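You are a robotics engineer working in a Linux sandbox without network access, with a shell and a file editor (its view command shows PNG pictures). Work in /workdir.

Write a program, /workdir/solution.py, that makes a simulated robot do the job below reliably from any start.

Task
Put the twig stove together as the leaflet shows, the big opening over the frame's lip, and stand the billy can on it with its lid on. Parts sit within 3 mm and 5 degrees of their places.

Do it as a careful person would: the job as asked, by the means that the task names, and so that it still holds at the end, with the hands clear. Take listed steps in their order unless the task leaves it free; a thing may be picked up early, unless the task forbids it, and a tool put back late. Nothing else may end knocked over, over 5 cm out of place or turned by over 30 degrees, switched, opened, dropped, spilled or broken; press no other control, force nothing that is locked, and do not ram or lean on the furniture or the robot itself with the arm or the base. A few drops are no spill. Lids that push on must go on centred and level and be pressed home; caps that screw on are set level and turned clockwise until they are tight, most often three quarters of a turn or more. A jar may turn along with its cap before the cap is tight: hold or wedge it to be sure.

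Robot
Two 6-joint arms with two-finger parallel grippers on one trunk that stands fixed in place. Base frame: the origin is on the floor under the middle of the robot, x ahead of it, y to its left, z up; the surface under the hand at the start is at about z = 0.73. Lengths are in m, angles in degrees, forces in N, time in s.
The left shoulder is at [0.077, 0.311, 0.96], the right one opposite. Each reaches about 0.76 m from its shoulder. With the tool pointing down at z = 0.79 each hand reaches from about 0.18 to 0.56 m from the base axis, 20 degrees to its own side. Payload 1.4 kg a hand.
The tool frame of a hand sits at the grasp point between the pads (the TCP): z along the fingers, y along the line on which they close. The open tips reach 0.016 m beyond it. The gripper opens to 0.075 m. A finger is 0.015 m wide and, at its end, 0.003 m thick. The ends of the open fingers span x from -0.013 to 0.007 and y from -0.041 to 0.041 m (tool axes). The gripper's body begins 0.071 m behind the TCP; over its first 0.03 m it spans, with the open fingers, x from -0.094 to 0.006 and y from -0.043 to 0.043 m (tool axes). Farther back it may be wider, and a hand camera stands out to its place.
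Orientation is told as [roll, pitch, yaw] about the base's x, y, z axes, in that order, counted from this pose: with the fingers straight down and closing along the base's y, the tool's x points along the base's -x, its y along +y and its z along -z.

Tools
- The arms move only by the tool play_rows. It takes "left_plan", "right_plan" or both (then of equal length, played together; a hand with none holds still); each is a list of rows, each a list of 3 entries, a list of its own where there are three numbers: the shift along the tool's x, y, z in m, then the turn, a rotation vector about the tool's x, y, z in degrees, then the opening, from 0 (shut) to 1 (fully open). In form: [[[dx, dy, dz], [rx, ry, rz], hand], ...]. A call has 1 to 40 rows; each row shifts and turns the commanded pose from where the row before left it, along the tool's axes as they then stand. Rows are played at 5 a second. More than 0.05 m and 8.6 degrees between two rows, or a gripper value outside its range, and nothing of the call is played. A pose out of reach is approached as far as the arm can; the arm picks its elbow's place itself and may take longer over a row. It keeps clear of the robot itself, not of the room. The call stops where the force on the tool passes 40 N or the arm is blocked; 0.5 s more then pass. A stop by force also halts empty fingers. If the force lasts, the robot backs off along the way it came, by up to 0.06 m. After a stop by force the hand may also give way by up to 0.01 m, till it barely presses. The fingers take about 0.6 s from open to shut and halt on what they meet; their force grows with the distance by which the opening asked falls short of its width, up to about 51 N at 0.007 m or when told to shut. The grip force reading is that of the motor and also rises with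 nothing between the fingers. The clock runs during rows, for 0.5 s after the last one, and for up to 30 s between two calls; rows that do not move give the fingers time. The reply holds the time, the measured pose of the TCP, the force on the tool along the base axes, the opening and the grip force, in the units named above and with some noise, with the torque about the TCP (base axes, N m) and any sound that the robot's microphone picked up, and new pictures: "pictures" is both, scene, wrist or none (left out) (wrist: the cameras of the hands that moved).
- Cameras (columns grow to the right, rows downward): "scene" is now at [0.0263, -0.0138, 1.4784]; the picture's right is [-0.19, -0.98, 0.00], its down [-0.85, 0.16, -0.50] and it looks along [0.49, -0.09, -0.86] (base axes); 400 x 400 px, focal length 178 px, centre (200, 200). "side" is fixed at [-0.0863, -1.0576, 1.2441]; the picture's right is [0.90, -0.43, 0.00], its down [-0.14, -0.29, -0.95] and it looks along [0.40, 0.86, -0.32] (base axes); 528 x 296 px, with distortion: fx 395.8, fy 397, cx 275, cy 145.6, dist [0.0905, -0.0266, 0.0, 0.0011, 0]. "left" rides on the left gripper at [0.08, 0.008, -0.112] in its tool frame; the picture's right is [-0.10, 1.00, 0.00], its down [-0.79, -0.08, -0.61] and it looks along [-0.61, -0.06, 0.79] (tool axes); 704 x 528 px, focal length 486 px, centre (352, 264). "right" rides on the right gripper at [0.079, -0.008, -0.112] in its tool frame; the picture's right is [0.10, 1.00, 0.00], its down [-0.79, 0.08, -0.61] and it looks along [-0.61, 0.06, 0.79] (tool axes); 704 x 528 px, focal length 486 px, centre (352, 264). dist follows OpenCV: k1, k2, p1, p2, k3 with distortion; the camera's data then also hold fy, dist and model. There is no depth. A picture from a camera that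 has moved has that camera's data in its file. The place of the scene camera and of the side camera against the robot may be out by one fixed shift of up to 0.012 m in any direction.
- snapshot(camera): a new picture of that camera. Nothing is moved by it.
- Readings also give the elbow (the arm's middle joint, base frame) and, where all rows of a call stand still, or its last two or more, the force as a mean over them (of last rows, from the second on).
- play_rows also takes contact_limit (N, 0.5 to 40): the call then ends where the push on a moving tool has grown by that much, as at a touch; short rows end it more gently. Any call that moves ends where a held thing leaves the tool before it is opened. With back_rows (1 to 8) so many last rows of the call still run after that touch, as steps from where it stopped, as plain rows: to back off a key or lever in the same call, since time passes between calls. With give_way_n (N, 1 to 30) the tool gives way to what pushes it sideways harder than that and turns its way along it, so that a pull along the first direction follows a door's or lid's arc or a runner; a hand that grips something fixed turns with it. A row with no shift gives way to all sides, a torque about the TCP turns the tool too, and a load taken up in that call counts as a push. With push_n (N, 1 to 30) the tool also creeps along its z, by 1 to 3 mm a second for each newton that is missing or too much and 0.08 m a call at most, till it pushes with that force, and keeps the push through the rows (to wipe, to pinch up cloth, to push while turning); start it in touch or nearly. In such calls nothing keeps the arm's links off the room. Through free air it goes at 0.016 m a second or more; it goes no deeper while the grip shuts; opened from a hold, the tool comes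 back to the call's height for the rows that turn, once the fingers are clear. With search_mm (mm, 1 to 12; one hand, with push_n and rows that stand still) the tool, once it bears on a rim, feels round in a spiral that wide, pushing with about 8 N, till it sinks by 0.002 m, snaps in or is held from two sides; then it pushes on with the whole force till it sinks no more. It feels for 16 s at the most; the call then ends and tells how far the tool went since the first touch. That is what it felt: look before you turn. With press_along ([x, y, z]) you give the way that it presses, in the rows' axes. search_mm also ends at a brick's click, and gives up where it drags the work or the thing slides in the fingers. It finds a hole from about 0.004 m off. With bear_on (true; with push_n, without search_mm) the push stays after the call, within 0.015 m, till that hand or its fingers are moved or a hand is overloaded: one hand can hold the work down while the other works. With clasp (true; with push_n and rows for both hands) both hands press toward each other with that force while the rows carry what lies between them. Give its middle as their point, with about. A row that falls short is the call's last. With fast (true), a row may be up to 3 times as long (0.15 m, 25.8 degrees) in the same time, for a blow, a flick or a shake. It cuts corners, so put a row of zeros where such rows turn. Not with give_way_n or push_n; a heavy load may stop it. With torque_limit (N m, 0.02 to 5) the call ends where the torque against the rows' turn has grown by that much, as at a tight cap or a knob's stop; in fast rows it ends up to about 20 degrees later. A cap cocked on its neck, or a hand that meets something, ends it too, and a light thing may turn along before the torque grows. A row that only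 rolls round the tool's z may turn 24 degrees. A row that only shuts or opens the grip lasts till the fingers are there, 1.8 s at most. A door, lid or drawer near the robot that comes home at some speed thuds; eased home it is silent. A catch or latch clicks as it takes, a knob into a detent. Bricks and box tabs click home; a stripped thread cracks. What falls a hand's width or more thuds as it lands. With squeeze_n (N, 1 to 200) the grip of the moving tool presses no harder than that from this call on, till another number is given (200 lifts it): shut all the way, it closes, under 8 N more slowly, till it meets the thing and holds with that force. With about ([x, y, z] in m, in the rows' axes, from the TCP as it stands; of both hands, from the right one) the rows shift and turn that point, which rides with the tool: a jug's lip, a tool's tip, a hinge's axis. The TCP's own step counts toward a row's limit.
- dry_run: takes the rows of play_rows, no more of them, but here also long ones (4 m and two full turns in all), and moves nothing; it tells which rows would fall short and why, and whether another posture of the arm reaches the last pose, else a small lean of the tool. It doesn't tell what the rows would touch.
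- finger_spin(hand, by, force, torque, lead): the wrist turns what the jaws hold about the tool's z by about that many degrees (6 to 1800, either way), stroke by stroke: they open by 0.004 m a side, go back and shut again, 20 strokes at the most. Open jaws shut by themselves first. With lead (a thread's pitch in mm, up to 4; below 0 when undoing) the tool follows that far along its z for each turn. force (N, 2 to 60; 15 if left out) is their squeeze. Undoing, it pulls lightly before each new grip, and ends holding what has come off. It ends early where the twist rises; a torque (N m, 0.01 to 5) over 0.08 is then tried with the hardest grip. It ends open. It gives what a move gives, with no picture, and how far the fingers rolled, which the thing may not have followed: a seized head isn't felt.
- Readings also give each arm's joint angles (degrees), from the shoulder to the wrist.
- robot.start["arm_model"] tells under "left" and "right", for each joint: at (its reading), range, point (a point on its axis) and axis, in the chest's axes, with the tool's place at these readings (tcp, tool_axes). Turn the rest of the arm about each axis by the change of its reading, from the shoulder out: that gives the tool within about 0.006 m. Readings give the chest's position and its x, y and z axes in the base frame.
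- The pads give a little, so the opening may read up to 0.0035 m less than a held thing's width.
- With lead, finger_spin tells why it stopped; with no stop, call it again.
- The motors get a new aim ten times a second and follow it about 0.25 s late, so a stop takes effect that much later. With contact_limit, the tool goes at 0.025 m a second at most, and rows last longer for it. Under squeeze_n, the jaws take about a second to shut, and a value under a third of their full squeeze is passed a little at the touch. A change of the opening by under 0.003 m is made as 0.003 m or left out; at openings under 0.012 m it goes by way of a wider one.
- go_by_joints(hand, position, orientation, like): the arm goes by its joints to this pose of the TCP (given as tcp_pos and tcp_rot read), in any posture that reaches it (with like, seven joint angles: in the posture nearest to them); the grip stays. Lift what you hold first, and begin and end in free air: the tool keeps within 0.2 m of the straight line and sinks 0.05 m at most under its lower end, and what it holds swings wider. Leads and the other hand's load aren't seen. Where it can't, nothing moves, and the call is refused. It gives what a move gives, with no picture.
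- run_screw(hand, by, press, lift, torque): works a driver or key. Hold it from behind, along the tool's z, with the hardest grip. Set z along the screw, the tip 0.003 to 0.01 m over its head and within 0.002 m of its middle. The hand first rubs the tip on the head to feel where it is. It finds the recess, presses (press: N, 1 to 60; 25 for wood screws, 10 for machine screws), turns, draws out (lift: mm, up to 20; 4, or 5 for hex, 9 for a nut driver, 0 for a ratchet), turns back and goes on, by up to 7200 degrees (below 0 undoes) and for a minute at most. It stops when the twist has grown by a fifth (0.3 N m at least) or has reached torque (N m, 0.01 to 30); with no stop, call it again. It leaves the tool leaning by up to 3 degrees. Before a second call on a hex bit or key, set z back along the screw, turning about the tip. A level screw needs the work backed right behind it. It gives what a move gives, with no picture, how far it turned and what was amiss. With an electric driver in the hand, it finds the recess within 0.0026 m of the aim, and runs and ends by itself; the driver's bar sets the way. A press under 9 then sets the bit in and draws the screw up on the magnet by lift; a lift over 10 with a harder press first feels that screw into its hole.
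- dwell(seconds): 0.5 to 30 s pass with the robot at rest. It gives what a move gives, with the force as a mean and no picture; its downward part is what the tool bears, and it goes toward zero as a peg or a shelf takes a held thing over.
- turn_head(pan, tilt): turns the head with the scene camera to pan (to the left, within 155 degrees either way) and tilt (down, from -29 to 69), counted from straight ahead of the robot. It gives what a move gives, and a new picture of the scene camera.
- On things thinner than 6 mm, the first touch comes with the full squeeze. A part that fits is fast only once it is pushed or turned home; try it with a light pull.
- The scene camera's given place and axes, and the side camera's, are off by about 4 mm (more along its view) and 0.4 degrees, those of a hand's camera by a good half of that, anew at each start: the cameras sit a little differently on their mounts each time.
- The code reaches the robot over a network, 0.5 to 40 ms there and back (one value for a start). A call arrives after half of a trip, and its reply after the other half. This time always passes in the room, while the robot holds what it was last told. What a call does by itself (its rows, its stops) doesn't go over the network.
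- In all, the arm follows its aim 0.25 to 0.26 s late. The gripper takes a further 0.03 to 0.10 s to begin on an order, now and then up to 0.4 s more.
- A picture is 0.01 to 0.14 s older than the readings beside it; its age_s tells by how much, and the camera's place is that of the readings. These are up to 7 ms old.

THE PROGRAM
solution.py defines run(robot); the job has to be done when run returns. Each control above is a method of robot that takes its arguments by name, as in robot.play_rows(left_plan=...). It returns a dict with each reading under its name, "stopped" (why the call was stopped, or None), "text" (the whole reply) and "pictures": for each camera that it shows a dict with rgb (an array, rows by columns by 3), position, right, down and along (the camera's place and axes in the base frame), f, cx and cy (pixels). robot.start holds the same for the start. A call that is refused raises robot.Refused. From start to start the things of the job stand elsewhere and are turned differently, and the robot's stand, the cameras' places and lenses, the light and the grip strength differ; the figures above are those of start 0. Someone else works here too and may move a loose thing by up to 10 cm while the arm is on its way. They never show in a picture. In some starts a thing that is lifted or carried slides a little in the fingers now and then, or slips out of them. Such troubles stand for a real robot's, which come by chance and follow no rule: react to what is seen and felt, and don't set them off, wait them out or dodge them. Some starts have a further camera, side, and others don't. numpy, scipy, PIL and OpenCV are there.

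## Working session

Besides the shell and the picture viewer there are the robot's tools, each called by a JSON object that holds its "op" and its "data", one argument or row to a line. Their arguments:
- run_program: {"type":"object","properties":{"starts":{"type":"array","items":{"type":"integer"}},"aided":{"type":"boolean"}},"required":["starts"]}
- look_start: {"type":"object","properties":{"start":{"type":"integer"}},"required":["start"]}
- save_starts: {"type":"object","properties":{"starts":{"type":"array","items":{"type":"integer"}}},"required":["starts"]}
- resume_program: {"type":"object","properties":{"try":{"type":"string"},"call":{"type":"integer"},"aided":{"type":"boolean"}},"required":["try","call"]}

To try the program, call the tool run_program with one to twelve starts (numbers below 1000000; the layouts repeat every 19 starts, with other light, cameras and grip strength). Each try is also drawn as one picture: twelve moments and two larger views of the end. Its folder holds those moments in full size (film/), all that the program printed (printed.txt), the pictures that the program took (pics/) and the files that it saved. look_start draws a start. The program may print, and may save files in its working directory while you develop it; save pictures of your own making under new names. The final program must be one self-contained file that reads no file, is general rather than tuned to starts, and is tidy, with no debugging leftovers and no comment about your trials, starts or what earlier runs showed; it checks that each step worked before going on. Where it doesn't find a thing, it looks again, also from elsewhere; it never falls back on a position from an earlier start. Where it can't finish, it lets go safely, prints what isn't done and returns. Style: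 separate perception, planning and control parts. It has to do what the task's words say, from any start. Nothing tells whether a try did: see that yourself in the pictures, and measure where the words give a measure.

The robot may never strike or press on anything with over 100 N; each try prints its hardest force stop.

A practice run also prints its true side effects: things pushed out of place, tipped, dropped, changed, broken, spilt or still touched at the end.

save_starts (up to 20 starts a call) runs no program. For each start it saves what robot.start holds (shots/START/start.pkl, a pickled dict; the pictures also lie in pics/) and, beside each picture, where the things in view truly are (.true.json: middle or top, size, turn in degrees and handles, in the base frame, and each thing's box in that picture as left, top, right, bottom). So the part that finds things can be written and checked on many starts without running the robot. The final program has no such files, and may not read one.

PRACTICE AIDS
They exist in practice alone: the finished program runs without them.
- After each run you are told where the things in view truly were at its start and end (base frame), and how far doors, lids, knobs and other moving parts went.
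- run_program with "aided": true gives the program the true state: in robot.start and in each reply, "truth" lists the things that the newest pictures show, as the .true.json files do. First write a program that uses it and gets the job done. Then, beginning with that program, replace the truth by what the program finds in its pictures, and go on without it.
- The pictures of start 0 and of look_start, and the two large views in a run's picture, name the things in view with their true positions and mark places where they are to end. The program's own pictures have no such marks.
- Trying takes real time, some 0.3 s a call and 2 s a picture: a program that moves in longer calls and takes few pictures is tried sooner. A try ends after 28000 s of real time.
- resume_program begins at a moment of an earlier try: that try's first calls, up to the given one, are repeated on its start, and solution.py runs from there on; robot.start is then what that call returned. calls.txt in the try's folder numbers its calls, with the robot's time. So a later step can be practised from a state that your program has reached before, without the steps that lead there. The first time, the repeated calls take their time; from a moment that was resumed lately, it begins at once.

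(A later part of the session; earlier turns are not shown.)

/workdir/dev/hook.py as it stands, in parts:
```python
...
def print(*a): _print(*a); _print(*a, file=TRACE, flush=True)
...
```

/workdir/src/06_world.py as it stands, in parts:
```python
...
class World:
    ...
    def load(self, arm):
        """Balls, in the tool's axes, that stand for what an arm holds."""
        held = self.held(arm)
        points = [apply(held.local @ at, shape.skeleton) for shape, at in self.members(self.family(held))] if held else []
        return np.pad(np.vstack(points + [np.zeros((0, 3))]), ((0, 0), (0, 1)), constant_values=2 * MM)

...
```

```bash
cd /workdir; sed -n 1,280p src/09*
```

```text
# ======================================================================================================
# The job: the kit, and keeping track of it
# ======================================================================================================

# How deep a part slides in, how far the arm may lag in seating it, how near the middle it has to be set,
# and its play once it is there.
BETWEEN_POSTS = Fitting(88 * MM, 8 * MM, 1.2 * MM, spread((2, 2, 0.6), (0.7, 0.7, 2)))
IN_SLOTS = Fitting(88 * MM, 16 * MM, 4 * MM, spread((1, 0.4, 0.8), (0.4, 0.6, 0.4)))
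IN_NOTCHES = Fitting(14 * MM, 5 * MM, 1.7 * MM, spread((2, 0.6, 0.7), (8, 0.6, 0.6)))
ON_BARS = Fitting(0.0, 2 * MM, 1.2 * MM, spread((8, 8, 0.6), (1, 1, 10)))
IN_RIM = Fitting(7 * MM, 3 * MM, 2.5 * MM, spread((1, 1, 0.8), (1.2, 1.2, 10)))
IN_RACK = Fitting(16 * MM, 8 * MM, 4 * MM, spread((3, 0.6, 0.8), (2, 1, 1)))
IN_REST = IN_RACK._replace(depth=8 * MM)


class Kit:
    """The things of the job and the leaflet's steps."""

    def __init__(self):
        self.frame = frame = Thing('frame', FRAME, Blob(IRON, 0.012, 0.062))
        self.lid = lid = Thing('lid', LID, Blob(GREEN, 0.008, 0.045))
        self.can = can = Thing('billy can', CAN, Blob(GREEN, 0.012, 0.042))
        self.rack = rack = Thing('plate holder', RACK, Blob(TAN, 0.04, 0.08))
        self.rest = rest = Thing('bar rest', REST, Blob(TAN, 0.016, 0.04))
        self.grate = grate = Thing('grate', GRATE, Blob(RUST, 0.017, 0.05))
        sheet = Blob(TAN, 0.002, 0.05)
        feed = Thing('feed plate', FEED_PLATE, sheet, rack, RACK_SLOTS[0])
        vents = [Thing('vent plate', VENT_PLATE, sheet, rack, slot) for slot in RACK_SLOTS[1:]]
        self.bars = bars = [Thing('pot bar', BAR, Blob(IRON, 0.002, 0.03), rest, slot) for slot in REST_SLOTS]
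        self.things = [frame, lid, can, rack, rest, grate, feed, *vents, *bars]
        self.steps = [
            Step([grate], frame, [GRATE_SEAT], BETWEEN_POSTS),
            Step(vents, frame, VENT_SEATS, IN_SLOTS),
            Step([feed], frame, [FEED_SEAT], IN_SLOTS),
            Step(bars, frame, BAR_SEATS, IN_NOTCHES),
            Step([can], frame, [CAN_SEAT], ON_BARS),
            Step([lid], can, [LID_SEAT], IN_RIM),
        ]

    def rank(self, part):
        return next(k for k, step in enumerate(self.steps) if part in step.parts)

    def step_of(self, part):
        return self.steps[self.rank(part)]

    def stacked(self):
        """Those of the bars, the can and the lid that lie on their bases, from the lowest up."""
        return [part for part in (*self.bars, self.can, self.lid) if part.parent is self.step_of(part).base]


class Scout:
    """Finds the things and looks at them."""

    def __init__(self, robot, world, pilot, random):
        self.robot, self.world, self.pilot, self.random = robot, world, pilot, random
        self.missed = []                                 # things that may not be where they were

    def sighting(self, arm):
        return Sighting(self.world, arm, self.pilot.drives[arm].picture())

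    def _would_show(self, arm, focus):
        shown = [len(self.world.shown(arm, arm.camera.pose, [thing]).points) for thing in focus
                 if not thing.shape.edge_on((inverse(thing.pose) @ arm.camera.pose)[:3, 3])]
        return max(shown, default=0) > 3 * FEWEST_POINTS

    def expect(self, arms, focus):
        """Looks with these hands, and fails if one of the things in focus is not about where it should be."""
        evidence = Counter()
        for arm in [arm for arm in arms if self._would_show(arm, focus)] or arms:
            evidence.update(self.sighting(arm).check(focus))
        gone = [thing for thing in evidence if evidence[thing] < 0]
        self.missed = [thing for thing in dict.fromkeys(self.missed + gone) if evidence[thing] <= 0]
        for thing in focus:
            if thing in gone or thing.root in gone:
                raise Failure(f'the {thing.name} is not where it was')

    def watch(self, helper, part, base, way_down=()):
        """Takes the free hand to where it sees a part and its base well, clear of the other arm's way."""
        planner = ViewPlanner(self.world, self.pilot.space(helper, 1.0, way_down), self.random)
        for view in planner.fitting(part, base)[:4]:
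            if self.pilot.try_route(helper, view.joints, 1.0):
                return

    def view_whole(self, thing, eyes):
        """A sighting by the free hand that can best see a thing, from somewhere other than eyes."""
        views = [view for arm in self.world.arms if not self.world.held(arm)
                 for view in ViewPlanner(self.world, self.pilot.space(arm, 1.0), self.random).whole(thing, eyes)[:3]]
        for view in sorted(views, key=lambda view: -view.worth):
            if self.pilot.try_route(view.arm, view.joints, 1.0):
                eyes.append(view.arm.camera.pose[:3, 3])
                return self.sighting(view.arm)
        raise Failure(f'no hand can look at the {thing.name}')

    def _overview(self):
        for arm in self.world.arms:
            self.pilot.park(arm)
        return self.robot.turn_head(pan=0, tilt=58)['pictures']['scene']

    def _guess(self, thing, picture, taken):
        tints = [member.blob.tint for member in self.world.family(thing)]
        self.world.put(thing, None, on_bench(*likely_place(picture, thing.blob, tints, taken), 0), UNKNOWN_PLACE)
        thing.lost = True

    def _read_mark(self, sighting, thing):
        """Whether a picture shows a thing's lip or handle where it is expected. If elsewhere, it is taken as seen."""
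        angle = sighting.mark_turn(thing)
        if angle is not None and abs(angle) > 3:
            self.world.put(thing, thing.parent, thing.local @ turn('z', angle), spread((2, 2, 0.5), (0.15, 0.15, 2)))
            sighting.follow(self.world.family(thing))
        return angle is not None and abs(angle) < 6

    def check_turn(self, thing, eyes):
        """Looks at a thing from new sides till one bears out which way it is turned; tells if one does."""
        for _ in range(6):
            sighting = self.view_whole(thing, eyes)
            if sighting.follow(self.world.family(thing)) < 0:
                break
            if self._read_mark(sighting, thing):
                return True
        return False

    def _confirm(self, thing):
        """Whether the hand cameras find a lost thing near its guessed place, and which way it is turned.

        Unless it shows plainly and cannot be mistaken, two views have to agree.
        """
        eyes, places = [], []
        while thing.lost and len(places) < 4 and len(eyes) < len(places) + 2:
            sighting = self.view_whole(thing, eyes)
            share = sighting.search(thing)
            if share and thing.shape.mark:
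                self._read_mark(sighting, thing)
                thing.lost = not self.check_turn(thing, eyes)
                break
            if share:
                agreed = any(gap(nearest_turn(thing, place), thing.pose) < 22 * MM for place in places)
                places.append(thing.pose)
                if agreed or share > SEEN_PLAINLY and not thing.shape.look_alikes:
                    thing.lost = False
                    sighting.check(self.world.family(thing))
        return not thing.lost

    def find(self, thing, guessed=False):
        """Finds a thing on the bench: the head camera tells where to look, the hand cameras make sure."""
        failed = []
        for attempt in range(6):
            if attempt or not guessed:
                picture = self._overview()
                others = [(other.pose[:2, 3], 1.2 * other.blob.radius) for other in self.world.things
                          if other.on_bench and other is not thing and other not in self.missed]
                self._guess(thing, picture, others + failed[1:])
            place = thing.pose[:2, 3]
            if self._confirm(thing):
                thing.home = thing.pose if thing.home is None else thing.home
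                return
            failed.append((place, 30 * MM))
        raise Failure(f'the {thing.name} is nowhere to be seen')

    def is_at(self, thing, parent, local):
        """Whether good views show a thing about there, alone or with what it carries."""
        eyes = []
        if parent is not thing.parent or local is not thing.local:
            self.world.put(thing, parent, local, spread(1, 1))
        thing.lost = False
        self.world.loosen(thing, thing.slip)
        for _ in range(3):
            evidence = self.view_whole(thing, eyes).check([thing]).get(thing, 0)
            if evidence > 2 and thing.shape is CAN and not thing.in_hand:
                self.check_turn(thing, eyes)
            if abs(evidence) > 2:
                return evidence > 0
        return False

    def relocate(self, thing, places):
        """Looks for a missed thing at these places, which are (parent, pose), and then all over the bench."""
        for parent, local in places:
            if self.is_at(thing, parent, local):
                break
        else:
            if thing.in_hand:
                raise Failure(f'the {thing.name} does not show in the hand')
            self.world.put(thing, None, upright(thing.pose), UNKNOWN_PLACE)
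            thing.lost = True
            self.find(thing)
        self.missed = [other for other in self.missed if other is not thing]

    def survey(self):
        """Finds the whole kit and marks off its patch of the bench."""
        if self.pilot.patch is None:
            for arm in self.world.arms:
                self.pilot.drives[arm].travel([PARKED[arm.side]])
        picture, taken = self._overview(), []
        loose = [thing for thing in self.world.things if thing.on_bench]
        for thing in loose:
            self._guess(thing, picture, taken)
            taken.append((thing.pose[:2, 3], 1.5 * thing.blob.radius))
        circle = np.column_stack([np.cos(np.arange(16) * np.pi / 8), np.sin(np.arange(16) * np.pi / 8)])
        self.pilot.patch = Patch([place + 0.8 * radius * circle for place, radius in taken])
        for thing in loose:
            self.find(thing, guessed=True)
        outlines = []
        for thing, (place, _) in zip(loose, taken):
            moved = place - thing.pose[:2, 3]
            outline = np.vstack([apply(member.pose, member.shape.skeleton) for member in self.world.family(thing)])
            outlines.append(outline + np.r_[moved, 0] * (np.linalg.norm(moved) > 45 * MM))
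        self.pilot.patch = Patch([outline[:, :2] for outline in outlines], free_to_the_left(picture, np.vstack(outlines)))


# ======================================================================================================
# The job: handling the parts
# ======================================================================================================

SQUARE = 1.8 * DEG
LAST_BIT = 1.7 * MM                                      # a part settles by itself; a hand would push it aside
LIGHT_PUSH = 5.5 * MM                                    # lag of the arm at the mouth of a seat
PUT_DOWN = spread((4, 4, 0.5), (0.15, 0.15, 4))


class Fitter:
    """Takes up parts and seats them, looking before and after each move."""

    def __init__(self, world, pilot, scout):
        self.world, self.pilot, self.scout, self.drives = world, pilot, scout, pilot.drives

    def grasp(self, arm, part, grip):
        """Shuts the fingers on a part, having looked at it from just above."""
        drive, options = self.drives[arm], GRIPS[part.shape]
        self.pilot.hover(arm, part.pose @ grip, options.rise, options.opening)
        for _ in range(4):
            self.scout.expect([arm], [part])
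            goal = raised(part.pose @ grip, options.rise)
            off = miss(arm.tool.pose, goal)
            drive.settle(goal, arm.tool, 1.5 * MM)
            if off < 4 * MM:
                break
        goal = part.pose @ grip
        drive.glide(goal, arm.tool, touching=True)
        if gap(arm.tool.pose, goal) < 9 * MM and drive.settle(goal, arm.tool, 1.5 * MM) < 4 * MM:
            drive.set_fingers(0.0)
            if max(THINNEST, options.width - 4 * MM) < drive.width < options.width + 4 * MM:
                return
        self.let_go(arm, part)
        self.scout.missed.append(part)
        raise Failure(f'the fingers did not get round the {part.name}')

    def let_go(self, arm, part):
        """Eases off, opens the fingers and lifts them clear."""
        drive, options = self.drives[arm], GRIPS[part.shape]
        drive.relax()
        drive.set_fingers(options.opening)
        drive.retreat(options.rise)

    def pick(self, arm, part, grip):
        """Takes up a part and makes sure that it came along."""
        lift, below = lift_out(part, self.world.scene()), part.root
        self.grasp(arm, part, grip)
        self.world.pinch(arm, part, grip)
        if below is not part:
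            self.world.loosen(below, on_bench_spread(1, 0.7))
        self.drives[arm].rise(lift)
        self.scout.expect([arm], [part])

    def height_seen(self, part, base, seat):
        """Looks at a part and its base, and tells how high it is over its seat."""
        self.world.loosen(part, spread(0.2, 0.2))
        self.world.loosen(base.root, on_bench_spread(0.2, 0.15))
        self.scout.expect(self.world.arms, [base, part])
        return seat_error(part, base, seat)[2]

    def align(self, arm, part, base, seat, mouth):
        """Brings a held part down to just over the mouth of its seat, as the hand cameras see it."""
        drive = self.drives[arm]
        for _ in range(4):
            drive.settle(raised(base.pose @ seat, mouth + 10 * MM), part, 1.5 * MM, tries=3)
            height = self.height_seen(part, base, seat)
            if miss(part.pose, raised(base.pose @ seat, height)) < 2.5 * MM:
                break
        drive.settle(raised(base.pose @ seat, mouth + 4 * MM), part, 0.7 * MM)
```

```bash
cd /workdir; sed -n 281,560p src/09*; cat dev/hook.py; cat build.sh
```

```text
    def enter(self, arm, part, step, seat):
        """Leads a held part through the mouth of its seat."""
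        low = max(step.fitting.depth - 8 * MM, 4 * MM)
        for _ in range(6):
            self.align(arm, part, step.base, seat, step.fitting.depth)
            if self.drives[arm].sink(step.base.pose @ seat, part, low, 5 * MM, LIGHT_PUSH) < low + 2 * MM:
                return
        raise Failure(f'the {part.name} does not go in')

    def seat(self, arm, part, step, seat):
        """Takes a part that has entered its seat down to just short of its end, in the seat's middle."""
        drive, base, fitting = self.drives[arm], step.base, step.fitting
        for _ in range(7):
            if drive.sink(base.pose @ seat, part, LAST_BIT + MM, 20 * MM, fitting.push) < 2 * LAST_BIT:
                drive.settle(raised(base.pose @ seat, LAST_BIT), part, 0.6 * fitting.leeway)
            height = self.height_seen(part, base, seat)
            error = seat_error(part, base, seat)
            if height < 2 * LAST_BIT and np.hypot(*error[:2]) < fitting.leeway and abs(error[5]) < SQUARE:
                return
        if height > 3 * LAST_BIT:
            raise Failure(f'the {part.name} does not go down')

    def place(self, arm, part, step, seat):
        """Puts a held part in its seat and lets go."""
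        base = step.base
        way_down = self.pilot.hover(arm, base.pose @ seat @ inverse(part.local), step.fitting.depth + HOVER, 0.0)
        self.scout.watch(self.world.other(arm), part, base, way_down)
        self.height_seen(part, base, seat)
        self.enter(arm, part, step, seat)
        self.seat(arm, part, step, seat)
        self.world.attach(part, base, spread(1.2, 1.2))
        self.let_go(arm, part)
        self.world.bed(part, base, seat, step.fitting.play)
        self.scout.expect(self.world.arms, [base, part])

    def release(self, arm, place=None):
        """Lowers what a hand holds, where it is or over a place on the bench, till it rests; then lets go."""
        part = self.world.held(arm)
        try:
            self.drives[arm].sink(upright(part.pose) if place is None else place, part, -6 * MM, 8 * MM, 8 * MM)
        finally:
            self.world.put(part, None, upright(part.pose), PUT_DOWN)
            self.scout.missed.append(part)
            self.let_go(arm, part)

    def set_down(self, arm, part, place):
        """Stands a held part on the bench."""
        self.pilot.hover(arm, place @ inverse(part.local), HOVER, 0.0)
        self.release(arm, place)

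    def slide(self, stroke):
        """Slides a thing to another place on the bench."""
        arm, thing = stroke.arm, stroke.thing
        way = line(thing.pose, stroke.goal, 4) @ inverse(thing.pose) @ stroke.handle.pose @ stroke.grip
        self.pilot.make_way(arm, arm.solve(way)[0])
        self.grasp(arm, stroke.handle, stroke.grip)
        self.world.attach(thing, arm.tool, spread(1.5, 2))
        try:
            self.drives[arm].drag(stroke.goal, thing)
        finally:
            self.world.put(thing, None, upright(thing.pose), PUT_DOWN)
            self.scout.missed.append(thing)
            self.let_go(arm, stroke.handle)


# ======================================================================================================
# The job: the leaflet's steps in order
# ======================================================================================================

PLACE_TOLERANCE, TURN_TOLERANCE = 3 * MM, 4.5 * DEG
BAR_TIPPING = spread((1, 0.5, 0.1), (7, 0.1, 0.4))
PATIENCE = 16                                            # rounds that seat nothing more


def attempt(action, *arguments):
    try:
        action(*arguments)
    except Failure as failure:
        print(f'Setback: {failure}.')


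class Builder:
    """Decides what the job needs next, and has it done."""

    def __init__(self, robot):
        self.kit, random = Kit(), np.random.default_rng(0)
        arms = [Arm(side, reading(robot.start, side), robot.start['pictures'][side]) for side in (LEFT, RIGHT)]
        self.world = World(arms, self.kit.things)
        self.pilot = Pilot(robot, self.world, random)
        self.scout = Scout(robot, self.world, self.pilot, random)
        self.fitter = Fitter(self.world, self.pilot, self.scout)
        self.seats, self.rejections = {}, Counter()
        self.planner, self.inspected = None, False

    def open_steps(self):
        """What is left of each step."""
        steps = [step._replace(parts=[part for part in step.parts if part not in self.seats],
                               seats=[seat for seat in step.seats
                                      if not any(seat is self.seats.get(part) for part in step.parts)])
                 for step in self.kit.steps]
        return [step for step in steps if step.parts]

    def judge(self, part):
        """Notes which seat a part sits in, if any, and tells whether it does.

        To allow for the cameras' errors it asks for more than the task does, until a part has failed three times.
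        """
        step, was_seated = self.kit.step_of(part), self.seats.pop(part, None) is not None
        wanted, lenient = step.fitting.leeway + (1.1 if was_seated else 0.6) * MM, self.rejections[part] >= 3
        for seat in step.seats * (part.parent is step.base):
            error = seat_error(part, step.base, seat)
            offset, angle = np.linalg.norm(error.reshape(2, 3), axis=1)
            snug = offset < wanted and abs(error[5]) < 2 * SQUARE
            if offset < PLACE_TOLERANCE and angle < TURN_TOLERANCE and (snug or lenient):
                self.seats[part] = seat
        self.rejections[part] += part not in self.seats
        return part in self.seats

    def recover(self):
        """Finds again what has slipped out of a hand or has been missed."""
        for drive in self.pilot.drives.values():
            part = drive.dropped
            if part:
                step = self.kit.step_of(part)
                places = [(step.base, seat) for seat in step.seats] + [(part.holder, part.home)] * bool(part.holder)
                places = [(parent, local) for parent, local in places
                          if np.linalg.norm((parent.pose @ local - part.pose)[:2, 3]) < 25 * MM]
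                self.world.put(part, None, upright(part.pose), UNKNOWN_PLACE)
                part.lost = True
                self.scout.missed.append(part)
                self.fitter.let_go(drive.arm, part)
                self.scout.relocate(part, places)
                self.judge(part)
        while self.scout.missed:
            thing = min(self.scout.missed, key=lambda thing: thing.root is not thing)
            self.scout.relocate(thing, [(thing.parent, thing.local)])
            if thing in self.seats:
                self.judge(thing)

    def needed_stroke(self, steps):
        """The shift of a thing on the bench that the arms need to reach what is left, if they need one.

        While the frame is without plates it is easily moved, so then its site has to suit all steps well.
        """
        planner, kit, scene = self.planner, self.kit, self.world.scene()
        early = len(self.world.family(kit.frame)) <= 2 and not any(part.in_hand for part in steps[0].parts)
        if planner.rehearse(steps if early else steps[:1], scene) >= (GOOD if early else USABLE):
            return None

        def ease(imagined):
            return min((planner.ease(plate, imagined) for plate in self.world.family(kit.rack)[1:]), default=AMPLE)

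        stroke = planner.better_place(kit.rack, ease, scene) if ease(scene) < GOOD else None
        if stroke:
            return stroke
        movable = [thing for thing in (kit.rest, kit.lid, kit.can, kit.grate) if thing.on_bench]
        for ahead in (steps, steps[:1]):
            now = planner.rehearse(ahead, scene)
            if now >= GOOD:
                return None
            merit, stroke = SitePlanner(planner, kit.frame, ahead, scene).plan(scene, movable)
            if max(merit, now) > USABLE:
                return stroke if merit > now + STROKE_COST else None
        return None

    def put_back(self, arm):
        """Returns what a hand holds to its holder, or to the bench."""
        part = self.world.held(arm)
        if part.holder:
            step = Step([part], part.holder, [part.home], IN_RACK if part.holder is self.kit.rack else IN_REST)
            slots = part.home @ equal_turns(part.shape)
            reach = merits(arm, part.holder.pose @ slots @ inverse(part.local), [0, step.fitting.depth + HOVER])
            self.fitter.place(arm, part, step, slots[reach.argmax()])
        else:
            self.fitter.set_down(arm, part, self.planner.free_place(arm, part, self.world.scene()))

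    def take_off(self, part):
        """Takes a part away from one under it that has to be set again."""
        picks = [(merit, arm, grip) for arm in self.world.arms
                 for grip, merit in zip(*self.planner.picks(arm, part, self.world.scene()))]
        if not picks:
            raise Failure(f'no arm can take the {part.name} off')
        _, arm, grip = max(picks, key=lambda pick: pick[0])
        self.seats.pop(part, None)
        self.fitter.pick(arm, part, grip)

    def work_on(self, steps):
        """Does the next thing that the first of the open steps needs."""
        step, scene = steps[0], self.world.scene()
        for arm in self.world.arms:
            if self.world.held(arm) not in [None, *step.parts]:
                return self.put_back(arm)
        for part in reversed(self.kit.stacked()):
            if self.kit.rank(part) > self.kit.rank(step.parts[0]):
                return self.take_off(part)
        stroke = self.needed_stroke(steps)
        if stroke:
            return self.fitter.slide(stroke)
        move = max(self.planner.moves(step, scene), key=lambda move: (
            move.part not in scene, move.part.parent is step.base, (step.base.pose @ move.seat)[:2, 3].sum()))
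        if move.merit < GOOD and move.part.on_bench:
            stroke = self.planner.better_place(move.part, lambda imagined: self.planner.moves(step, imagined)[0].merit,
                                               scene, np.arange(-150, 151, 30) if move.part.shape.symmetry else [0])
            if stroke:
                return self.fitter.slide(stroke)
        if move.merit < 0 and move.part.in_hand:
            return self.put_back(next(arm for arm in self.world.arms if self.world.held(arm)))
        if move.merit < 0:
            raise Failure(f'no arm can take the {move.part.name} to its place')
        if not move.part.in_hand:
            return self.fitter.pick(move.arm, move.part, move.grip)
        self.inspected = False
        self.fitter.place(move.arm, move.part, step, move.seat)
        if not self.judge(move.part):
            raise Failure(f'the {move.part.name} is not seated')

    def inspect(self):
        """Looks over the bars, which easily tip in their notches, and what stands on them, with the hands off."""
        kit, parts = self.kit, [part for part in self.kit.stacked() if part in self.seats]
        for arm in self.world.arms:
            self.scout.watch(arm, kit.can, kit.frame)
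        for part in parts:
            self.world.loosen(part, BAR_TIPPING if part in kit.bars else spread(1, 0.5))
        for _ in range(2):
            self.scout.expect(self.world.arms, [kit.frame, *parts])
        for part in parts:
            if self.world.doubt(part, kit.frame)[3, 3] > (2 * DEG) ** 2:
                self.scout.view_whole(part, []).check([part])
        if kit.lid not in parts:
            self.scout.check_turn(kit.can, [])
        for part in parts:
            self.judge(part)
        self.inspected = True

    def advance(self):
        """Does the next thing that the job needs."""
        if self.planner is None:
            self.scout.survey()
            self.planner = BenchPlanner(self.world, self.pilot.patch)
        self.recover()
        if self.kit.can in self.seats and not self.inspected:
            self.inspect()
        elif self.open_steps():
            self.work_on(self.open_steps())

    def build(self):
        """Works till the stove has passed its inspection, or till many rounds have seated nothing more."""
        most_seated, idle_rounds = 0, 0
        while (self.open_steps() or not self.inspected) and idle_rounds < PATIENCE:
            attempt(self.advance)
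            idle_rounds = 0 if len(self.seats) > most_seated else idle_rounds + 1
            most_seated = max(most_seated, len(self.seats))

    def leave(self):
        """Empties the hands, takes them clear and tells what is not done."""
        for arm in self.world.arms:
            for way in (self.put_back, self.put_back, self.fitter.release):
                if self.world.held(arm):
                    attempt(way, arm)
            attempt(self.pilot.park, arm)
        missing = [part.name for step in self.open_steps() for part in step.parts]
        if missing:
            print('Not done; not in place:', ', '.join(missing) + '.')
        else:
            print('The stove is built.' if self.inspected else 'The stove is built, but its last check is not done.')


def run(robot):
    builder = Builder(robot)
    builder.build()
    builder.leave()


# ---- development hook (not part of the final program) ----
import pickle, time, traceback
np.set_printoptions(suppress=True, precision=1, linewidth=200)
LOG = []; T0 = time.time(); DEPTH = [0]; TRUTH = [None]; MOVES = []; NPIC = [0]
TRACE = open('trace.txt', 'w'); _print = print
def say(*a): _print('%4.0f' % (time.time() - T0), ' ' * DEPTH[0], *a, file=TRACE, flush=True)
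def print(*a): _print(*a); _print(*a, file=TRACE, flush=True)
def tilt_of(a): return np.arccos(np.clip(a[2, 2], -1, 1)) / DEG
def show(x):
    if isinstance(x, Thing): return x.name
    if isinstance(x, Arm): return x.side
    if isinstance(x, Stroke): return f'{x.thing.name} by {x.arm.side}/{x.handle.name} m{x.merit:.0f} d{(x.goal - x.thing.pose)[:2, 3] / MM} r{yaw_of(inverse(x.thing.pose) @ x.goal):.0f}'
    if isinstance(x, float): return '%.1f' % (x * 1000)
    if isinstance(x, np.ndarray) and x.shape == (4, 4): return 'tilt%.0f' % (180 - tilt_of(x)) if x[2, 2] < 0 else 'at%s' % (x[:3, 3] / MM).round()
    return ''
def traced(cls, name, after=None):
    f = getattr(cls, name)
    def g(self, *a, **k):
        say(name, *[show(x) for x in a]); DEPTH[0] += 1
        try:
            r = f(self, *a, **k)
            if after: after(self, r, *a)
            return r
        finally: DEPTH[0] -= 1
    setattr(cls, name, g)
def true_err(part, base, seat):
    names = {'frame': 'stove frame', 'grate': 'fire grate', 'lid': 'billy lid'}; off = {'frame': (0, -18, 50), 'billy can': (20.5, 0, 34), 'grate': (0, 0, 18.8), 'lid': (0, 0, 15), 'pot bar': (0, 0, 9)}
    def tp(t):
        c = [x for x in TRUTH[0] or [] if x['name'] == names.get(t.name, t.name)]
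        if not c: return None
        x = min(c, key=lambda x: np.linalg.norm(x['centre'] - apply(t.pose, np.array(off.get(t.name, (0, 0, 50))) * MM)))
        return shift(*x['centre']) @ turn('z', x['yaw']) @ shift(*(-MM * np.array(off.get(t.name, (0, 0, 50))))), x['tilt']
    p, b = tp(part), tp(base)
    if p is None or b is None: return ''
    l = inverse(b[0] @ seat) @ p[0]; return f'TRUE {l[:3, 3] / MM} yaw {(yaw_of(l) + 90) % 180 - 90:.0f} tilt {p[1]}'
def err(self, r, arm, part, base, seat, *a):
    e = seat_error(part, base, seat); say('= err', e[:3] / MM, e[3:] / DEG, true_err(part, base, seat), [x['tilt'] for x in TRUTH[0] or [] if x['name'] == 'pot bar'] if part.shape.rounds else '')
traced(Scout, 'find'); traced(Pilot, 'hover'); traced(Scout, 'relocate'); traced(Builder, 'put_back'); traced(Builder, 'take_off'); traced(Builder, 'leave')
traced(Builder, 'inspect', lambda s, r: [err(s, r, None, p, s.kit.step_of(p).base, q) for p, q in list(s.seats.items())])
_b = World.bed
def b(self, part, base, seat, play):
    r = _b(self, part, base, seat, play); say('bed', r, seat_error(part, base, seat)[:3] / MM); return r
World.bed = b
_sf = Drive.set_fingers
def sf(self, o):
    _sf(self, o)
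    if not o: say('width %.1f' % (self.width / MM))
Drive.set_fingers = sf
for n in ('pick', 'slide', 'grasp'): traced(Fitter, n)
traced(Fitter, 'place', lambda s, r, arm, part, step, seat: err(s, r, arm, part, step.base, seat))
traced(Fitter, 'align'); traced(Fitter, 'seat')
_hs = Fitter.height_seen
def hs(self, part, base, seat):
    r = _hs(self, part, base, seat); err(self, r, None, part, base, seat); return r
Fitter.height_seen = hs
_si = Sighting.__init__
def si(self, world, arm, picture):
    _si(self, world, arm, picture); NPIC[0] += 1
    self.rec = dict(n=NPIC[0], side=arm.side, openings=[a.opening for a in world.arms], pic={**picture, 'rgb': cv2.imencode('.jpg', picture['rgb'], [1, 93])[1]}, opening=arm.opening, mount=arm.mount, fits=[], truth=TRUTH[0], t=time.time() - T0); LOG.append(self.rec); keep(self)
def keep(self):
    w = self.world
    self.rec.update(cam=self.arm.camera.pose, poses=[(t.name, t.pose, t.root.lost) for t in w.things], joints=[a.joints for a in w.arms], errors=[a.errors for a in w.arms], tools=[a.tool.pose for a in w.arms])
Sighting.__init__ = si
_m = Photo.match; LAST = []
def m(self, members, guesses, cov, blocked):
    r = _m(self, members, guesses, cov, blocked); LAST.append(r); return r
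Photo.match = m
def spied(name):
    f = getattr(Sighting, name)
    def g(self, x):
        LAST.clear(); t = x[0] if isinstance(x, list) else x; was = self._in_camera(t); r = f(self, x); keep(self)
        if LAST:
            d = motion_between(was, self._in_camera(t))
            self.rec['fits'].append(f"{t.name.split()[-1]}{'*' if isinstance(x, list) and len(x) > 1 else ''}:" + '/'.join('%.2f' % q.share for q in LAST) + f"n{LAST[0].count}" + (f' d{np.linalg.norm(d[:3]) / MM:.1f},{np.linalg.norm(d[3:]) / DEG:.1f}' if name != 'mark_turn' and r > 0 else f' ({r and round(float(r), 1)})'))
            if name != 'follow': say('#%d' % self.rec['n'], self.arm.side[0], name, self.rec['fits'][-1])
        return r
    setattr(Sighting, name, g)
for n in ('follow', 'search', 'mark_turn'): spied(n)
_c = Sighting.check
def c(self, focus):
    r = _c(self, focus); say('#%d' % self.rec['n'], self.arm.side[0], ' | '.join(self.rec['fits'])); return r
Sighting.check = c
_s = Drive.settle
def s(self, goal, body, tol, tries=6):
    n = len(MOVES); r = _s(self, goal, body, tol, tries)
    if len(MOVES) > n: say('settle', len(MOVES) - n, 'moves -> %.1f' % (r / MM))
    return r
Drive.settle = s
_d = Drive.sink
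def d(self, seat, body, low, stride, push):
    out = []; g = self.glide
    def gl(goal, b, touching=False): g(goal, b, touching); out.append('%.1f,%.1f,%.1f/%.1f' % (*((inverse(seat) @ b.pose)[:3, 3] / MM), (b.pose[2, 3] - goal[2, 3]) / MM))
    self.glide = gl; was = (inverse(seat) @ body.pose)[:3, 3] / MM
    try: return _d(self, seat, body, low, stride, push)
    finally: del self.glide; say('sink from', was, 'to %.0f:' % (low / MM), *out)
Drive.sink = d
_t = Drive._trim
def t_(self, wanted):
    _t(self, wanted)
    if not self.bias.any(): say('!! rebase', (wanted - self.arm.joints) / DEG)
Drive._trim = t_
_dr = Drive.drag
def dr(self, goal, body):
    _dr(self, goal, body); m = motion_between(goal, body.pose); say('dragged', m[:3] / MM, m[3:] / DEG)
Drive.drag = dr
_f = Drive.follow
def f(self, path, pace, touching=False):
    b = dict(side=self.arm.side, q0=self.arm.read, c0=backward(self.arm.side, self.command)[0], aim=path[-1] - self.arm.error_at(path[-1]), n=len(path), touching=touching, lag=self.bias, held=bool(self.world.held(self.arm)))
    _f(self, path, pace, touching); MOVES.append(dict(b, q1=self.arm.read, c1=backward(self.arm.side, self.command)[0], pic=NPIC[0], reply=REPLY[0]))
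Drive.follow = f
REPLY = [None]
class Spy:
    def __init__(self, robot): self.r = robot; self.start = robot.start; self.Refused = robot.Refused
    def __getattr__(self, n):
        def g(**k):
            r = getattr(self.r, n)(**k)
            if r.get('truth'):
                old = {x['name']: x['centre'] for x in TRUTH[0] or []}; TRUTH[0] = r['truth']
                for x in r['truth']:
                    if x['name'] in ('stove frame', 'plate holder', 'bar rest') and x['name'] in old and np.linalg.norm(np.subtract(old[x['name']], x['centre'])) > .0025: say('TRUE move of', x['name'], np.subtract(x['centre'], old[x['name']]) / MM, x['yaw'])
            if n == 'play_rows': REPLY[0] = {a: b for a, b in r.items() if a not in ('pictures', 'truth', 'text')}
            if n == 'turn_head': LOG.append(dict(head=r['pictures']['scene']))
            if r.get('stopped'): say('TEXT', r['text'][:600].replace('\n', ' / '))
            if r.get('stopped') or 'sound' in r.get('text', '') or 'heard' in r.get('text', ''): say('!!', r.get('stopped'), [l for l in r['text'].split('\n') if 'sound' in l or 'heard' in l])
            return r
        return g
_run = run
def run(robot):
    try: _run(Spy(robot))
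    except Exception: print(traceback.format_exc())
    finally: say('end'); pickle.dump((LOG, MOVES), open('log.pkl', 'wb'))

_adv = Builder.advance
def adv(self):
    try: _adv(self)
    finally: pickle.dump((LOG, MOVES), open('log.pkl', 'wb'))
Builder.advance = adv
#!/bin/sh
cd /workdir; cat src/0*.py > solution.py; [ "$1" = final ] || cat dev/hook.py >> solution.py; python3 -c "import ast;ast.parse(open('solution.py').read())"
```

```bash
cd /workdir; ls shots | tr '\n' ' '; ls dev; cat dev/b3.py; cat dev/st.py; cat dev/s.sh; cat dev/ed.py; python3 - <<'E'
import json,glob,numpy as np
for s in sorted(int(p.split('/')[1]) for p in glob.glob('shots/*')):
    f=glob.glob(f'shots/{s}/pics/*scene*.true.json')
    d=json.load(open(f[0]))
    L=d if isinstance(d,list) else d.get('things',d)
    print(s,' '.join(f"{x['name'].split()[-1]}:{x.get('centre',x.get('top'))[0]:.2f},{x.get('centre',x.get('top'))[1]:.2f}" for x in L if x['name'] not in('vent plate','feed plate','pot bar')))
E
```

```text
0 1 10 11 12 13 14 15 16 17 18 2 3 4 5 6 7 8 9 b1.py
b2.py
b3.py
b4.py
base0.py
bl.py
bt.py
c1.py
cal.py
dry.py
dv.py
e1.py
e2.py
e3.py
e4.py
e5.py
e6.py
e7.py
ed.py
f1.py
fake.py
hook.py
id1.py
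id1s.py
id2.py
id2s.py
kin.py
kin0.py
kin_inc.py
l1.py
lay.py
lib.py
look_inc.py
m1.py
m2.py
m3.py
m4.py
mods.py
mont.py
mv.py
p1.py
p2.py
p3.py
p4.py
pt.py
pv.py
q1.py
q2.py
rb.py
s.sh
show.py
sr.py
st.py
t.py
t1.py
t2.py
t3.py
t4.py
t5.py
t6.py
t7.py
t8.py
u0.py
u1.py
u2.py
u3.py
u4.py
u5.py
u6.py
u7.py
vis0.py
w1.py
w2.py
w3.py
w4.py
w5.py
w6.py
w7.py
w8.py
w9.py
x1.py
z1.py
z2.py
from rb import *
import os
for run in sorted(glob.glob('/workdir/runs/02[01]_*')):
    run=os.path.basename(run);L,M=mont.load(run);R={r['n']:r for r in L if 'n' in r}
    head=[x['head'] for x in L if 'head' in x];K=Kit();taken=[];out=[]
    tr={}
    for r in list(R.values())[:10]:
        for t in r['truth'] or []: tr.setdefault(t['name'],t)
    for t in K.things[:6]:
        fam=[t]+[x for x in K.things if x.parent is t]
        p=likely_place(head[0],t.blob,[m.blob.tint for m in fam],taken);taken.append((p,1.5*t.blob.radius))
        c=tr.get(NAMES.get(t.name,t.name));out.append('%s%s'%(t.name.split()[-1],((p-c['centre'][:2])/MM).round().astype(int) if c else '?'))
    print(run,len(head),*out)
"""state(run,n): a Builder as it stood at picture n"""
from rb import *
import kin
class RB: start=ST
def state(run,n):
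    L,M=mont.load(run);R={r['n']:r for r in L if 'n' in r};r=R[n];B=Builder(RB);K=B.kit;W=B.world
    for a,q,e,tool,o in zip(W.arms,r['joints'],r['errors'],r['tools'],r['openings']):
        a.errors=e;a.read=q-a.error_at(q);a.correct(0);a.tool.local=inverse(a.pose)@tool;a.opening=o
    first=next(x for x in R.values() if not any(l for _,_,l in x['poses']))
    for t,(_,p,_) in zip(K.things[:6],first['poses']): t.home=p
    B.pilot.patch=Patch([apply(p,t.shape.skeleton)[:,:2] for t,(_,p,_) in zip(K.things[:6],first['poses'])]);B.planner=BenchPlanner(W,B.pilot.patch)
    P={t:p for t,(_,p,_) in zip(K.things,r['poses'])}
    for t in K.things:
        t.lost=False;t.parent,t.local=None,P[t]
    for t in K.things[1:]:
        if t in(K.rack,K.rest): continue
        s=K.step_of(t);c=[(s.base,q) for q in s.seats]+[(t.holder,t.home)]*bool(t.holder)
        for par,q in c:
            if np.linalg.norm((P[par]@q-P[t])[:3,3])<.005:
                t.parent,t.local=par,inverse(P[par])@P[t]
                if par is s.base: B.seats[t]=q
        for a in W.arms:
            if t.parent is None and a.opening==0 and t.shape.distance(apply(inverse(P[t])@a.tool.pose,np.array([[0,0,PAD_MIDDLE]])))[0]<.004: t.parent,t.local=a.tool,inverse(a.tool.pose)@P[t]
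    W.covariance*=0.01
    return B,r
#!/bin/sh
# short log
grep -E "^Setb|^Try|^Not|^Could|^The|!!|TRUE move|^ *[0-9]+  (pick|place|slide|relocate|put_back|take_off|inspect|leave|find|end)|^ *[0-9]+   = err|Traceback|Error|width" /workdir/runs/$1/trace.txt | cut -c1-${2:-150} | awk '/= err/{l=$0;next} {if(l)print l; l=""; print}'
def sub(f,a,b):
    f='/workdir/'+f
    import glob
    f=glob.glob(f+'*')[0] if not f.endswith('.py') else f
    s=open(f).read(); assert s.count(a)==1,(f,a,s.count(a)); open(f,'w').write(s.replace(a,b))
def between(f,a,b,new):
    import glob
    f='/workdir/'+f
    f=glob.glob(f+'*')[0] if not f.endswith('.py') else f
    s=open(f).read(); assert s.count(a)==1,(f,a,s.count(a)); i=s.index(a); j=s.index(b,i+1) if b else len(s); open(f,'w').write(s[:i]+new+s[j:])
0 frame:0.54,-0.04 grate:0.35,-0.16 can:0.53,-0.25 lid:0.38,-0.31 head:0.31,0.47 head:0.31,0.41 head:0.37,0.47 head:0.37,0.41 head:0.43,0.47 rest:0.32,0.05
1 frame:0.60,-0.04 grate:0.37,-0.22 can:0.54,-0.26 lid:0.36,-0.36 head:0.36,0.42 rest:0.38,-0.08 head:0.36,0.36 head:0.42,0.42 head:0.42,0.36 tray:0.41,0.56
2 frame:0.60,0.02 grate:0.39,-0.10 can:0.52,-0.18 lid:0.37,-0.25 rest:0.38,0.16 head:0.36,0.46 holder:0.56,0.26 head:0.42,0.46 head:0.48,0.46 end:0.59,0.44
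3 frame:0.53,0.09 grate:0.36,-0.13 can:0.57,-0.11 lid:0.37,-0.28 head:0.31,0.53 head:0.31,0.46 head:0.37,0.53 head:0.37,0.46 rest:0.38,0.08 head:0.43,0.53
4 frame:0.52,0.10 grate:0.35,-0.07 can:0.57,-0.13 lid:0.34,-0.21 rest:0.33,0.09 holder:0.55,0.31 head:0.31,0.51 end:0.54,0.49 head:0.37,0.51 head:0.43,0.51
5 frame:0.58,-0.04 grate:0.40,-0.11 can:0.55,-0.24 lid:0.41,-0.26 head:0.36,0.46 head:0.36,0.53 head:0.42,0.46 head:0.42,0.53 rest:0.37,0.04 head:0.48,0.46
6 frame:0.53,-0.05 grate:0.38,-0.25 can:0.51,-0.25 lid:0.48,-0.39 head:0.31,0.42 head:0.31,0.36 head:0.37,0.42 head:0.37,0.36 rest:0.37,-0.07 tray:0.35,0.56
7 frame:0.53,0.00 grate:0.43,-0.19 can:0.59,-0.19 lid:0.44,-0.32 head:0.31,0.47 head:0.31,0.41 head:0.37,0.47 head:0.37,0.41 rest:0.33,0.01 tray:0.35,0.61
8 frame:0.49,0.11 grate:0.36,-0.06 can:0.50,-0.14 lid:0.36,-0.21 holder:0.45,0.31 rest:0.34,0.14 end:0.54,0.49 head:0.31,0.51 head:0.37,0.51 head:0.43,0.51
9 frame:0.50,-0.00 grate:0.36,-0.16 can:0.52,-0.16 lid:0.39,-0.33 head:0.31,0.46 head:0.31,0.53 head:0.37,0.46 head:0.37,0.53 head:0.43,0.46 head:0.43,0.53
10 frame:0.58,-0.03 grate:0.37,-0.16 can:0.51,-0.26 lid:0.38,-0.32 head:0.36,0.47 head:0.36,0.41 rest:0.41,-0.02 head:0.42,0.47 head:0.42,0.41 tray:0.41,0.61
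11 frame:0.50,-0.04 grate:0.41,-0.24 can:0.55,-0.24 lid:0.38,-0.39 head:0.31,0.42 head:0.37,0.42 head:0.31,0.36 rest:0.31,-0.01 tray:0.35,0.56 head:0.37,0.36
12 frame:0.54,-0.05 grate:0.35,-0.13 can:0.52,-0.27 lid:0.37,-0.29 head:0.31,0.47 head:0.31,0.41 head:0.37,0.47 head:0.37,0.41 head:0.43,0.47 tray:0.35,0.61
13 frame:0.52,-0.08 grate:0.40,-0.23 can:0.57,-0.27 lid:0.41,-0.37 head:0.36,0.42 head:0.36,0.36 rest:0.37,-0.06 head:0.42,0.42 head:0.42,0.36 tray:0.41,0.56
14 frame:0.50,-0.04 grate:0.33,-0.15 can:0.52,-0.19 lid:0.34,-0.30 rest:0.34,0.03 head:0.31,0.47 head:0.31,0.41 head:0.37,0.47 head:0.37,0.41 head:0.43,0.47
15 frame:0.64,-0.03 grate:0.54,-0.19 can:0.66,-0.20 lid:0.40,-0.28 head:0.41,0.47 head:0.41,0.41 rest:0.48,0.01 head:0.47,0.47 head:0.47,0.41 tray:0.46,0.61
16 frame:0.65,0.09 grate:0.48,-0.07 can:0.67,-0.09 lid:0.51,-0.22 head:0.41,0.51 head:0.41,0.57 head:0.47,0.51 head:0.47,0.57 head:0.53,0.51 head:0.53,0.57
17 frame:0.51,-0.03 grate:0.35,-0.19 can:0.51,-0.21 lid:0.33,-0.35 rest:0.33,-0.03 head:0.31,0.42 head:0.37,0.42 head:0.31,0.36 tray:0.35,0.56 head:0.37,0.36
18 frame:0.58,0.04 grate:0.39,-0.08 can:0.54,-0.24 lid:0.40,-0.23 head:0.36,0.46 head:0.36,0.53 head:0.42,0.46 head:0.42,0.53 rest:0.38,0.08 head:0.48,0.46
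```

```bash
cd /workdir; ls runs | tr '\n' ' '; echo; for r in runs/*; do f=$r/trace.txt; [ -f $f ] || f=$r/printed.txt; n=$(grep -c -i "slipped out\|left the tool\|leaves the tool" $f); [ "$n" != 0 ] && echo $r $n $(grep -i "slipped out" $f | head -2 | cut -c1-70); done
```

```text
002_start1 003_start0 004_start14 005_start14 006_start14 007_start14 008_start9 009_start19 009_start20 009_start21 009_start22 009_start23 009_start24 009_start25 009_start26 009_start27 009_start28 010_start29 010_start31 010_start32 010_start34 010_start35 010_start36 011_start8 012_start8 013_start8 014_start8 015_start8 016_start0 016_start1 016_start15 016_start2 017_start0 018_start0 018_start1 018_start2 019_start0 019_start1 019_start15 019_start2 020_start15 020_start16 020_start3 020_start4 020_start5 020_start6 020_start7 020_start9 021_start10 021_start11 021_start12 021_start13 021_start14 021_start17 021_start18 021_start43 021_start6 021_start8 
runs/002_start1
runs/016_start0 4
runs/016_start1 2
runs/019_start1 4
runs/020_start5 2
runs/021_start10 4
runs/021_start13 2
runs/021_start17 4grep: runs/002_start1/printed.txt: No such file or directory
grep: runs/002_start1/printed.txt: No such file or directory
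```

```bash
cd /workdir; for s in 10 13; do grep -n -i -B12 -A6 "slipped out" runs/021_start$s/trace.txt | cut -c1-420 | head -24; echo; done; grep -h "!!" runs/0[12]*/trace.txt runs/0[12]*/printed.txt 2>/dev/null | grep -v rebase | cut -c1-160 | sed 's/^ *[0-9]* *//' | sort | uniq -c | sort -rn | head -20
```

```text
      6 !! stopped in row 6 (right hand): the held thing left the tool; the commanded pose is now the measured one []
      3 !! stopped in row 5 (left hand): the held thing left the tool; the commanded pose is now the measured one []
      2 !! stopped in row 8 (right hand): the held thing left the tool; the commanded pose is now the measured one []
      2 !! stopped in row 8 (right hand): the arm was blocked; the commanded pose is now the measured one []
      2 !! stopped in row 5 (right hand): the held thing left the tool; the commanded pose is now the measured one []
      2 !! stopped in row 25 (right hand): the held thing left the tool; the commanded pose is now the measured one []
      2 !! stopped in row 24 (left hand): the held thing left the tool; the commanded pose is now the measured one ['heard: thud']
      1 !! stopped in row 3 (left hand): the force on the tool passed its limit at 40 N (the readings are from after the stop); the commanded pose is now the mea
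      1 !! stopped in row 3 (left hand): the arm was blocked (hand on something outside); the commanded pose is now the measured one []
      1 !! stopped in row 13 (left hand): the arm was blocked (hand on something outside); the commanded pose is now the measured one []
      1 !! stopped in row 11 (left hand): the arm was blocked; the commanded pose is now the measured one []
      1 !! stopped in row 1 (left hand): the arm was blocked (hand on something outside); the commanded pose is now the measured one []
```

```bash
cd /workdir; for r in runs/0[12]*; do f=$r/trace.txt; [ -f $f ] || f=$r/printed.txt; grep -q "left the tool" $f || continue; echo "== $r"; grep -n -B7 "!!.*left the tool" $f | grep -v TEXT | cut -c1-130 | grep -E "pick|place|hover|width|left the|align|slide|seat|relocate" ; done; grep -h "TEXT.*left the tool" runs/021_start10/trace.txt | head -1
```

```text
== runs/016_start0
595-1967    width 4.1
597-1971  place left billy can  at[  0.   0. 128.]
598-1971   hover left tilt28 12.0 0.0
600:1977    !! stopped in row 5 (left hand): the held thing left the tool; the commanded pose is now the measured one []
969-2983    width 18.5
973-2987    hover left tilt29 12.0 0.0
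975:2992     !! stopped in row 24 (left hand): the held thing left the tool; the commanded pose is now the measured one ['heard: t
== runs/016_start1
791-2591    width 18.6
794-2594   hover right tilt36 12.0 0.0
796:2603    !! stopped in row 25 (right hand): the held thing left the tool; the commanded pose is now the measured one []
== runs/019_start1
343-1102    hover right tilt36 30.0 586.7
348-1117    width 18.6
350:1119   !! stopped in row 6 (right hand): the held thing left the tool; the commanded pose is now the measured one []
362-1144    width 18.6
364-1148  place right lid  at[ 0.  0. 61.]
365-1148   hover right tilt36 19.0 0.0
367:1152    !! stopped in row 8 (right hand): the held thing left the tool; the commanded pose is now the measured one []
== runs/020_start5
326-1242    hover right tilt36 30.0 586.7
331-1253    width 18.5
333:1255   !! stopped in row 6 (right hand): the held thing left the tool; the commanded pose is now the measured one []
== runs/021_start10
39- 214    hover right tilt36 30.0 373.3
43- 231    width 6.6
45: 234   !! stopped in row 6 (right hand): the held thing left the tool; the commanded pose is now the measured one []
156- 624    width 2.3
158- 632  place left vent plate  at[ 0. 52. 12.]
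159- 632   hover left tilt28 100.0 0.0
161: 641    !! stopped in row 5 (left hand): the held thing left the tool; the commanded pose is now the measured one []
== runs/021_start13
190- 707    width 1.6
192- 713  place right pot bar  at[  0.  24. 104.]
193- 713   hover right tilt28 26.0 0.0
195: 716    !! stopped in row 5 (right hand): the held thing left the tool; the commanded pose is now the measured one []
== runs/021_start17
258-1020    width 4.5
260-1025  place right billy can  at[  0.   0. 128.]
261-1025   hover right tilt20 12.0 0.0
263:1034    !! stopped in row 5 (right hand): the held thing left the tool; the commanded pose is now the measured one []
276-1072    width 4.2
278-1076  place right billy can  at[  0.   0. 128.]
279-1076   hover right tilt20 12.0 0.0
281:1079    !! stopped in row 6 (right hand): the held thing left the tool; the commanded pose is now the measured one []
```

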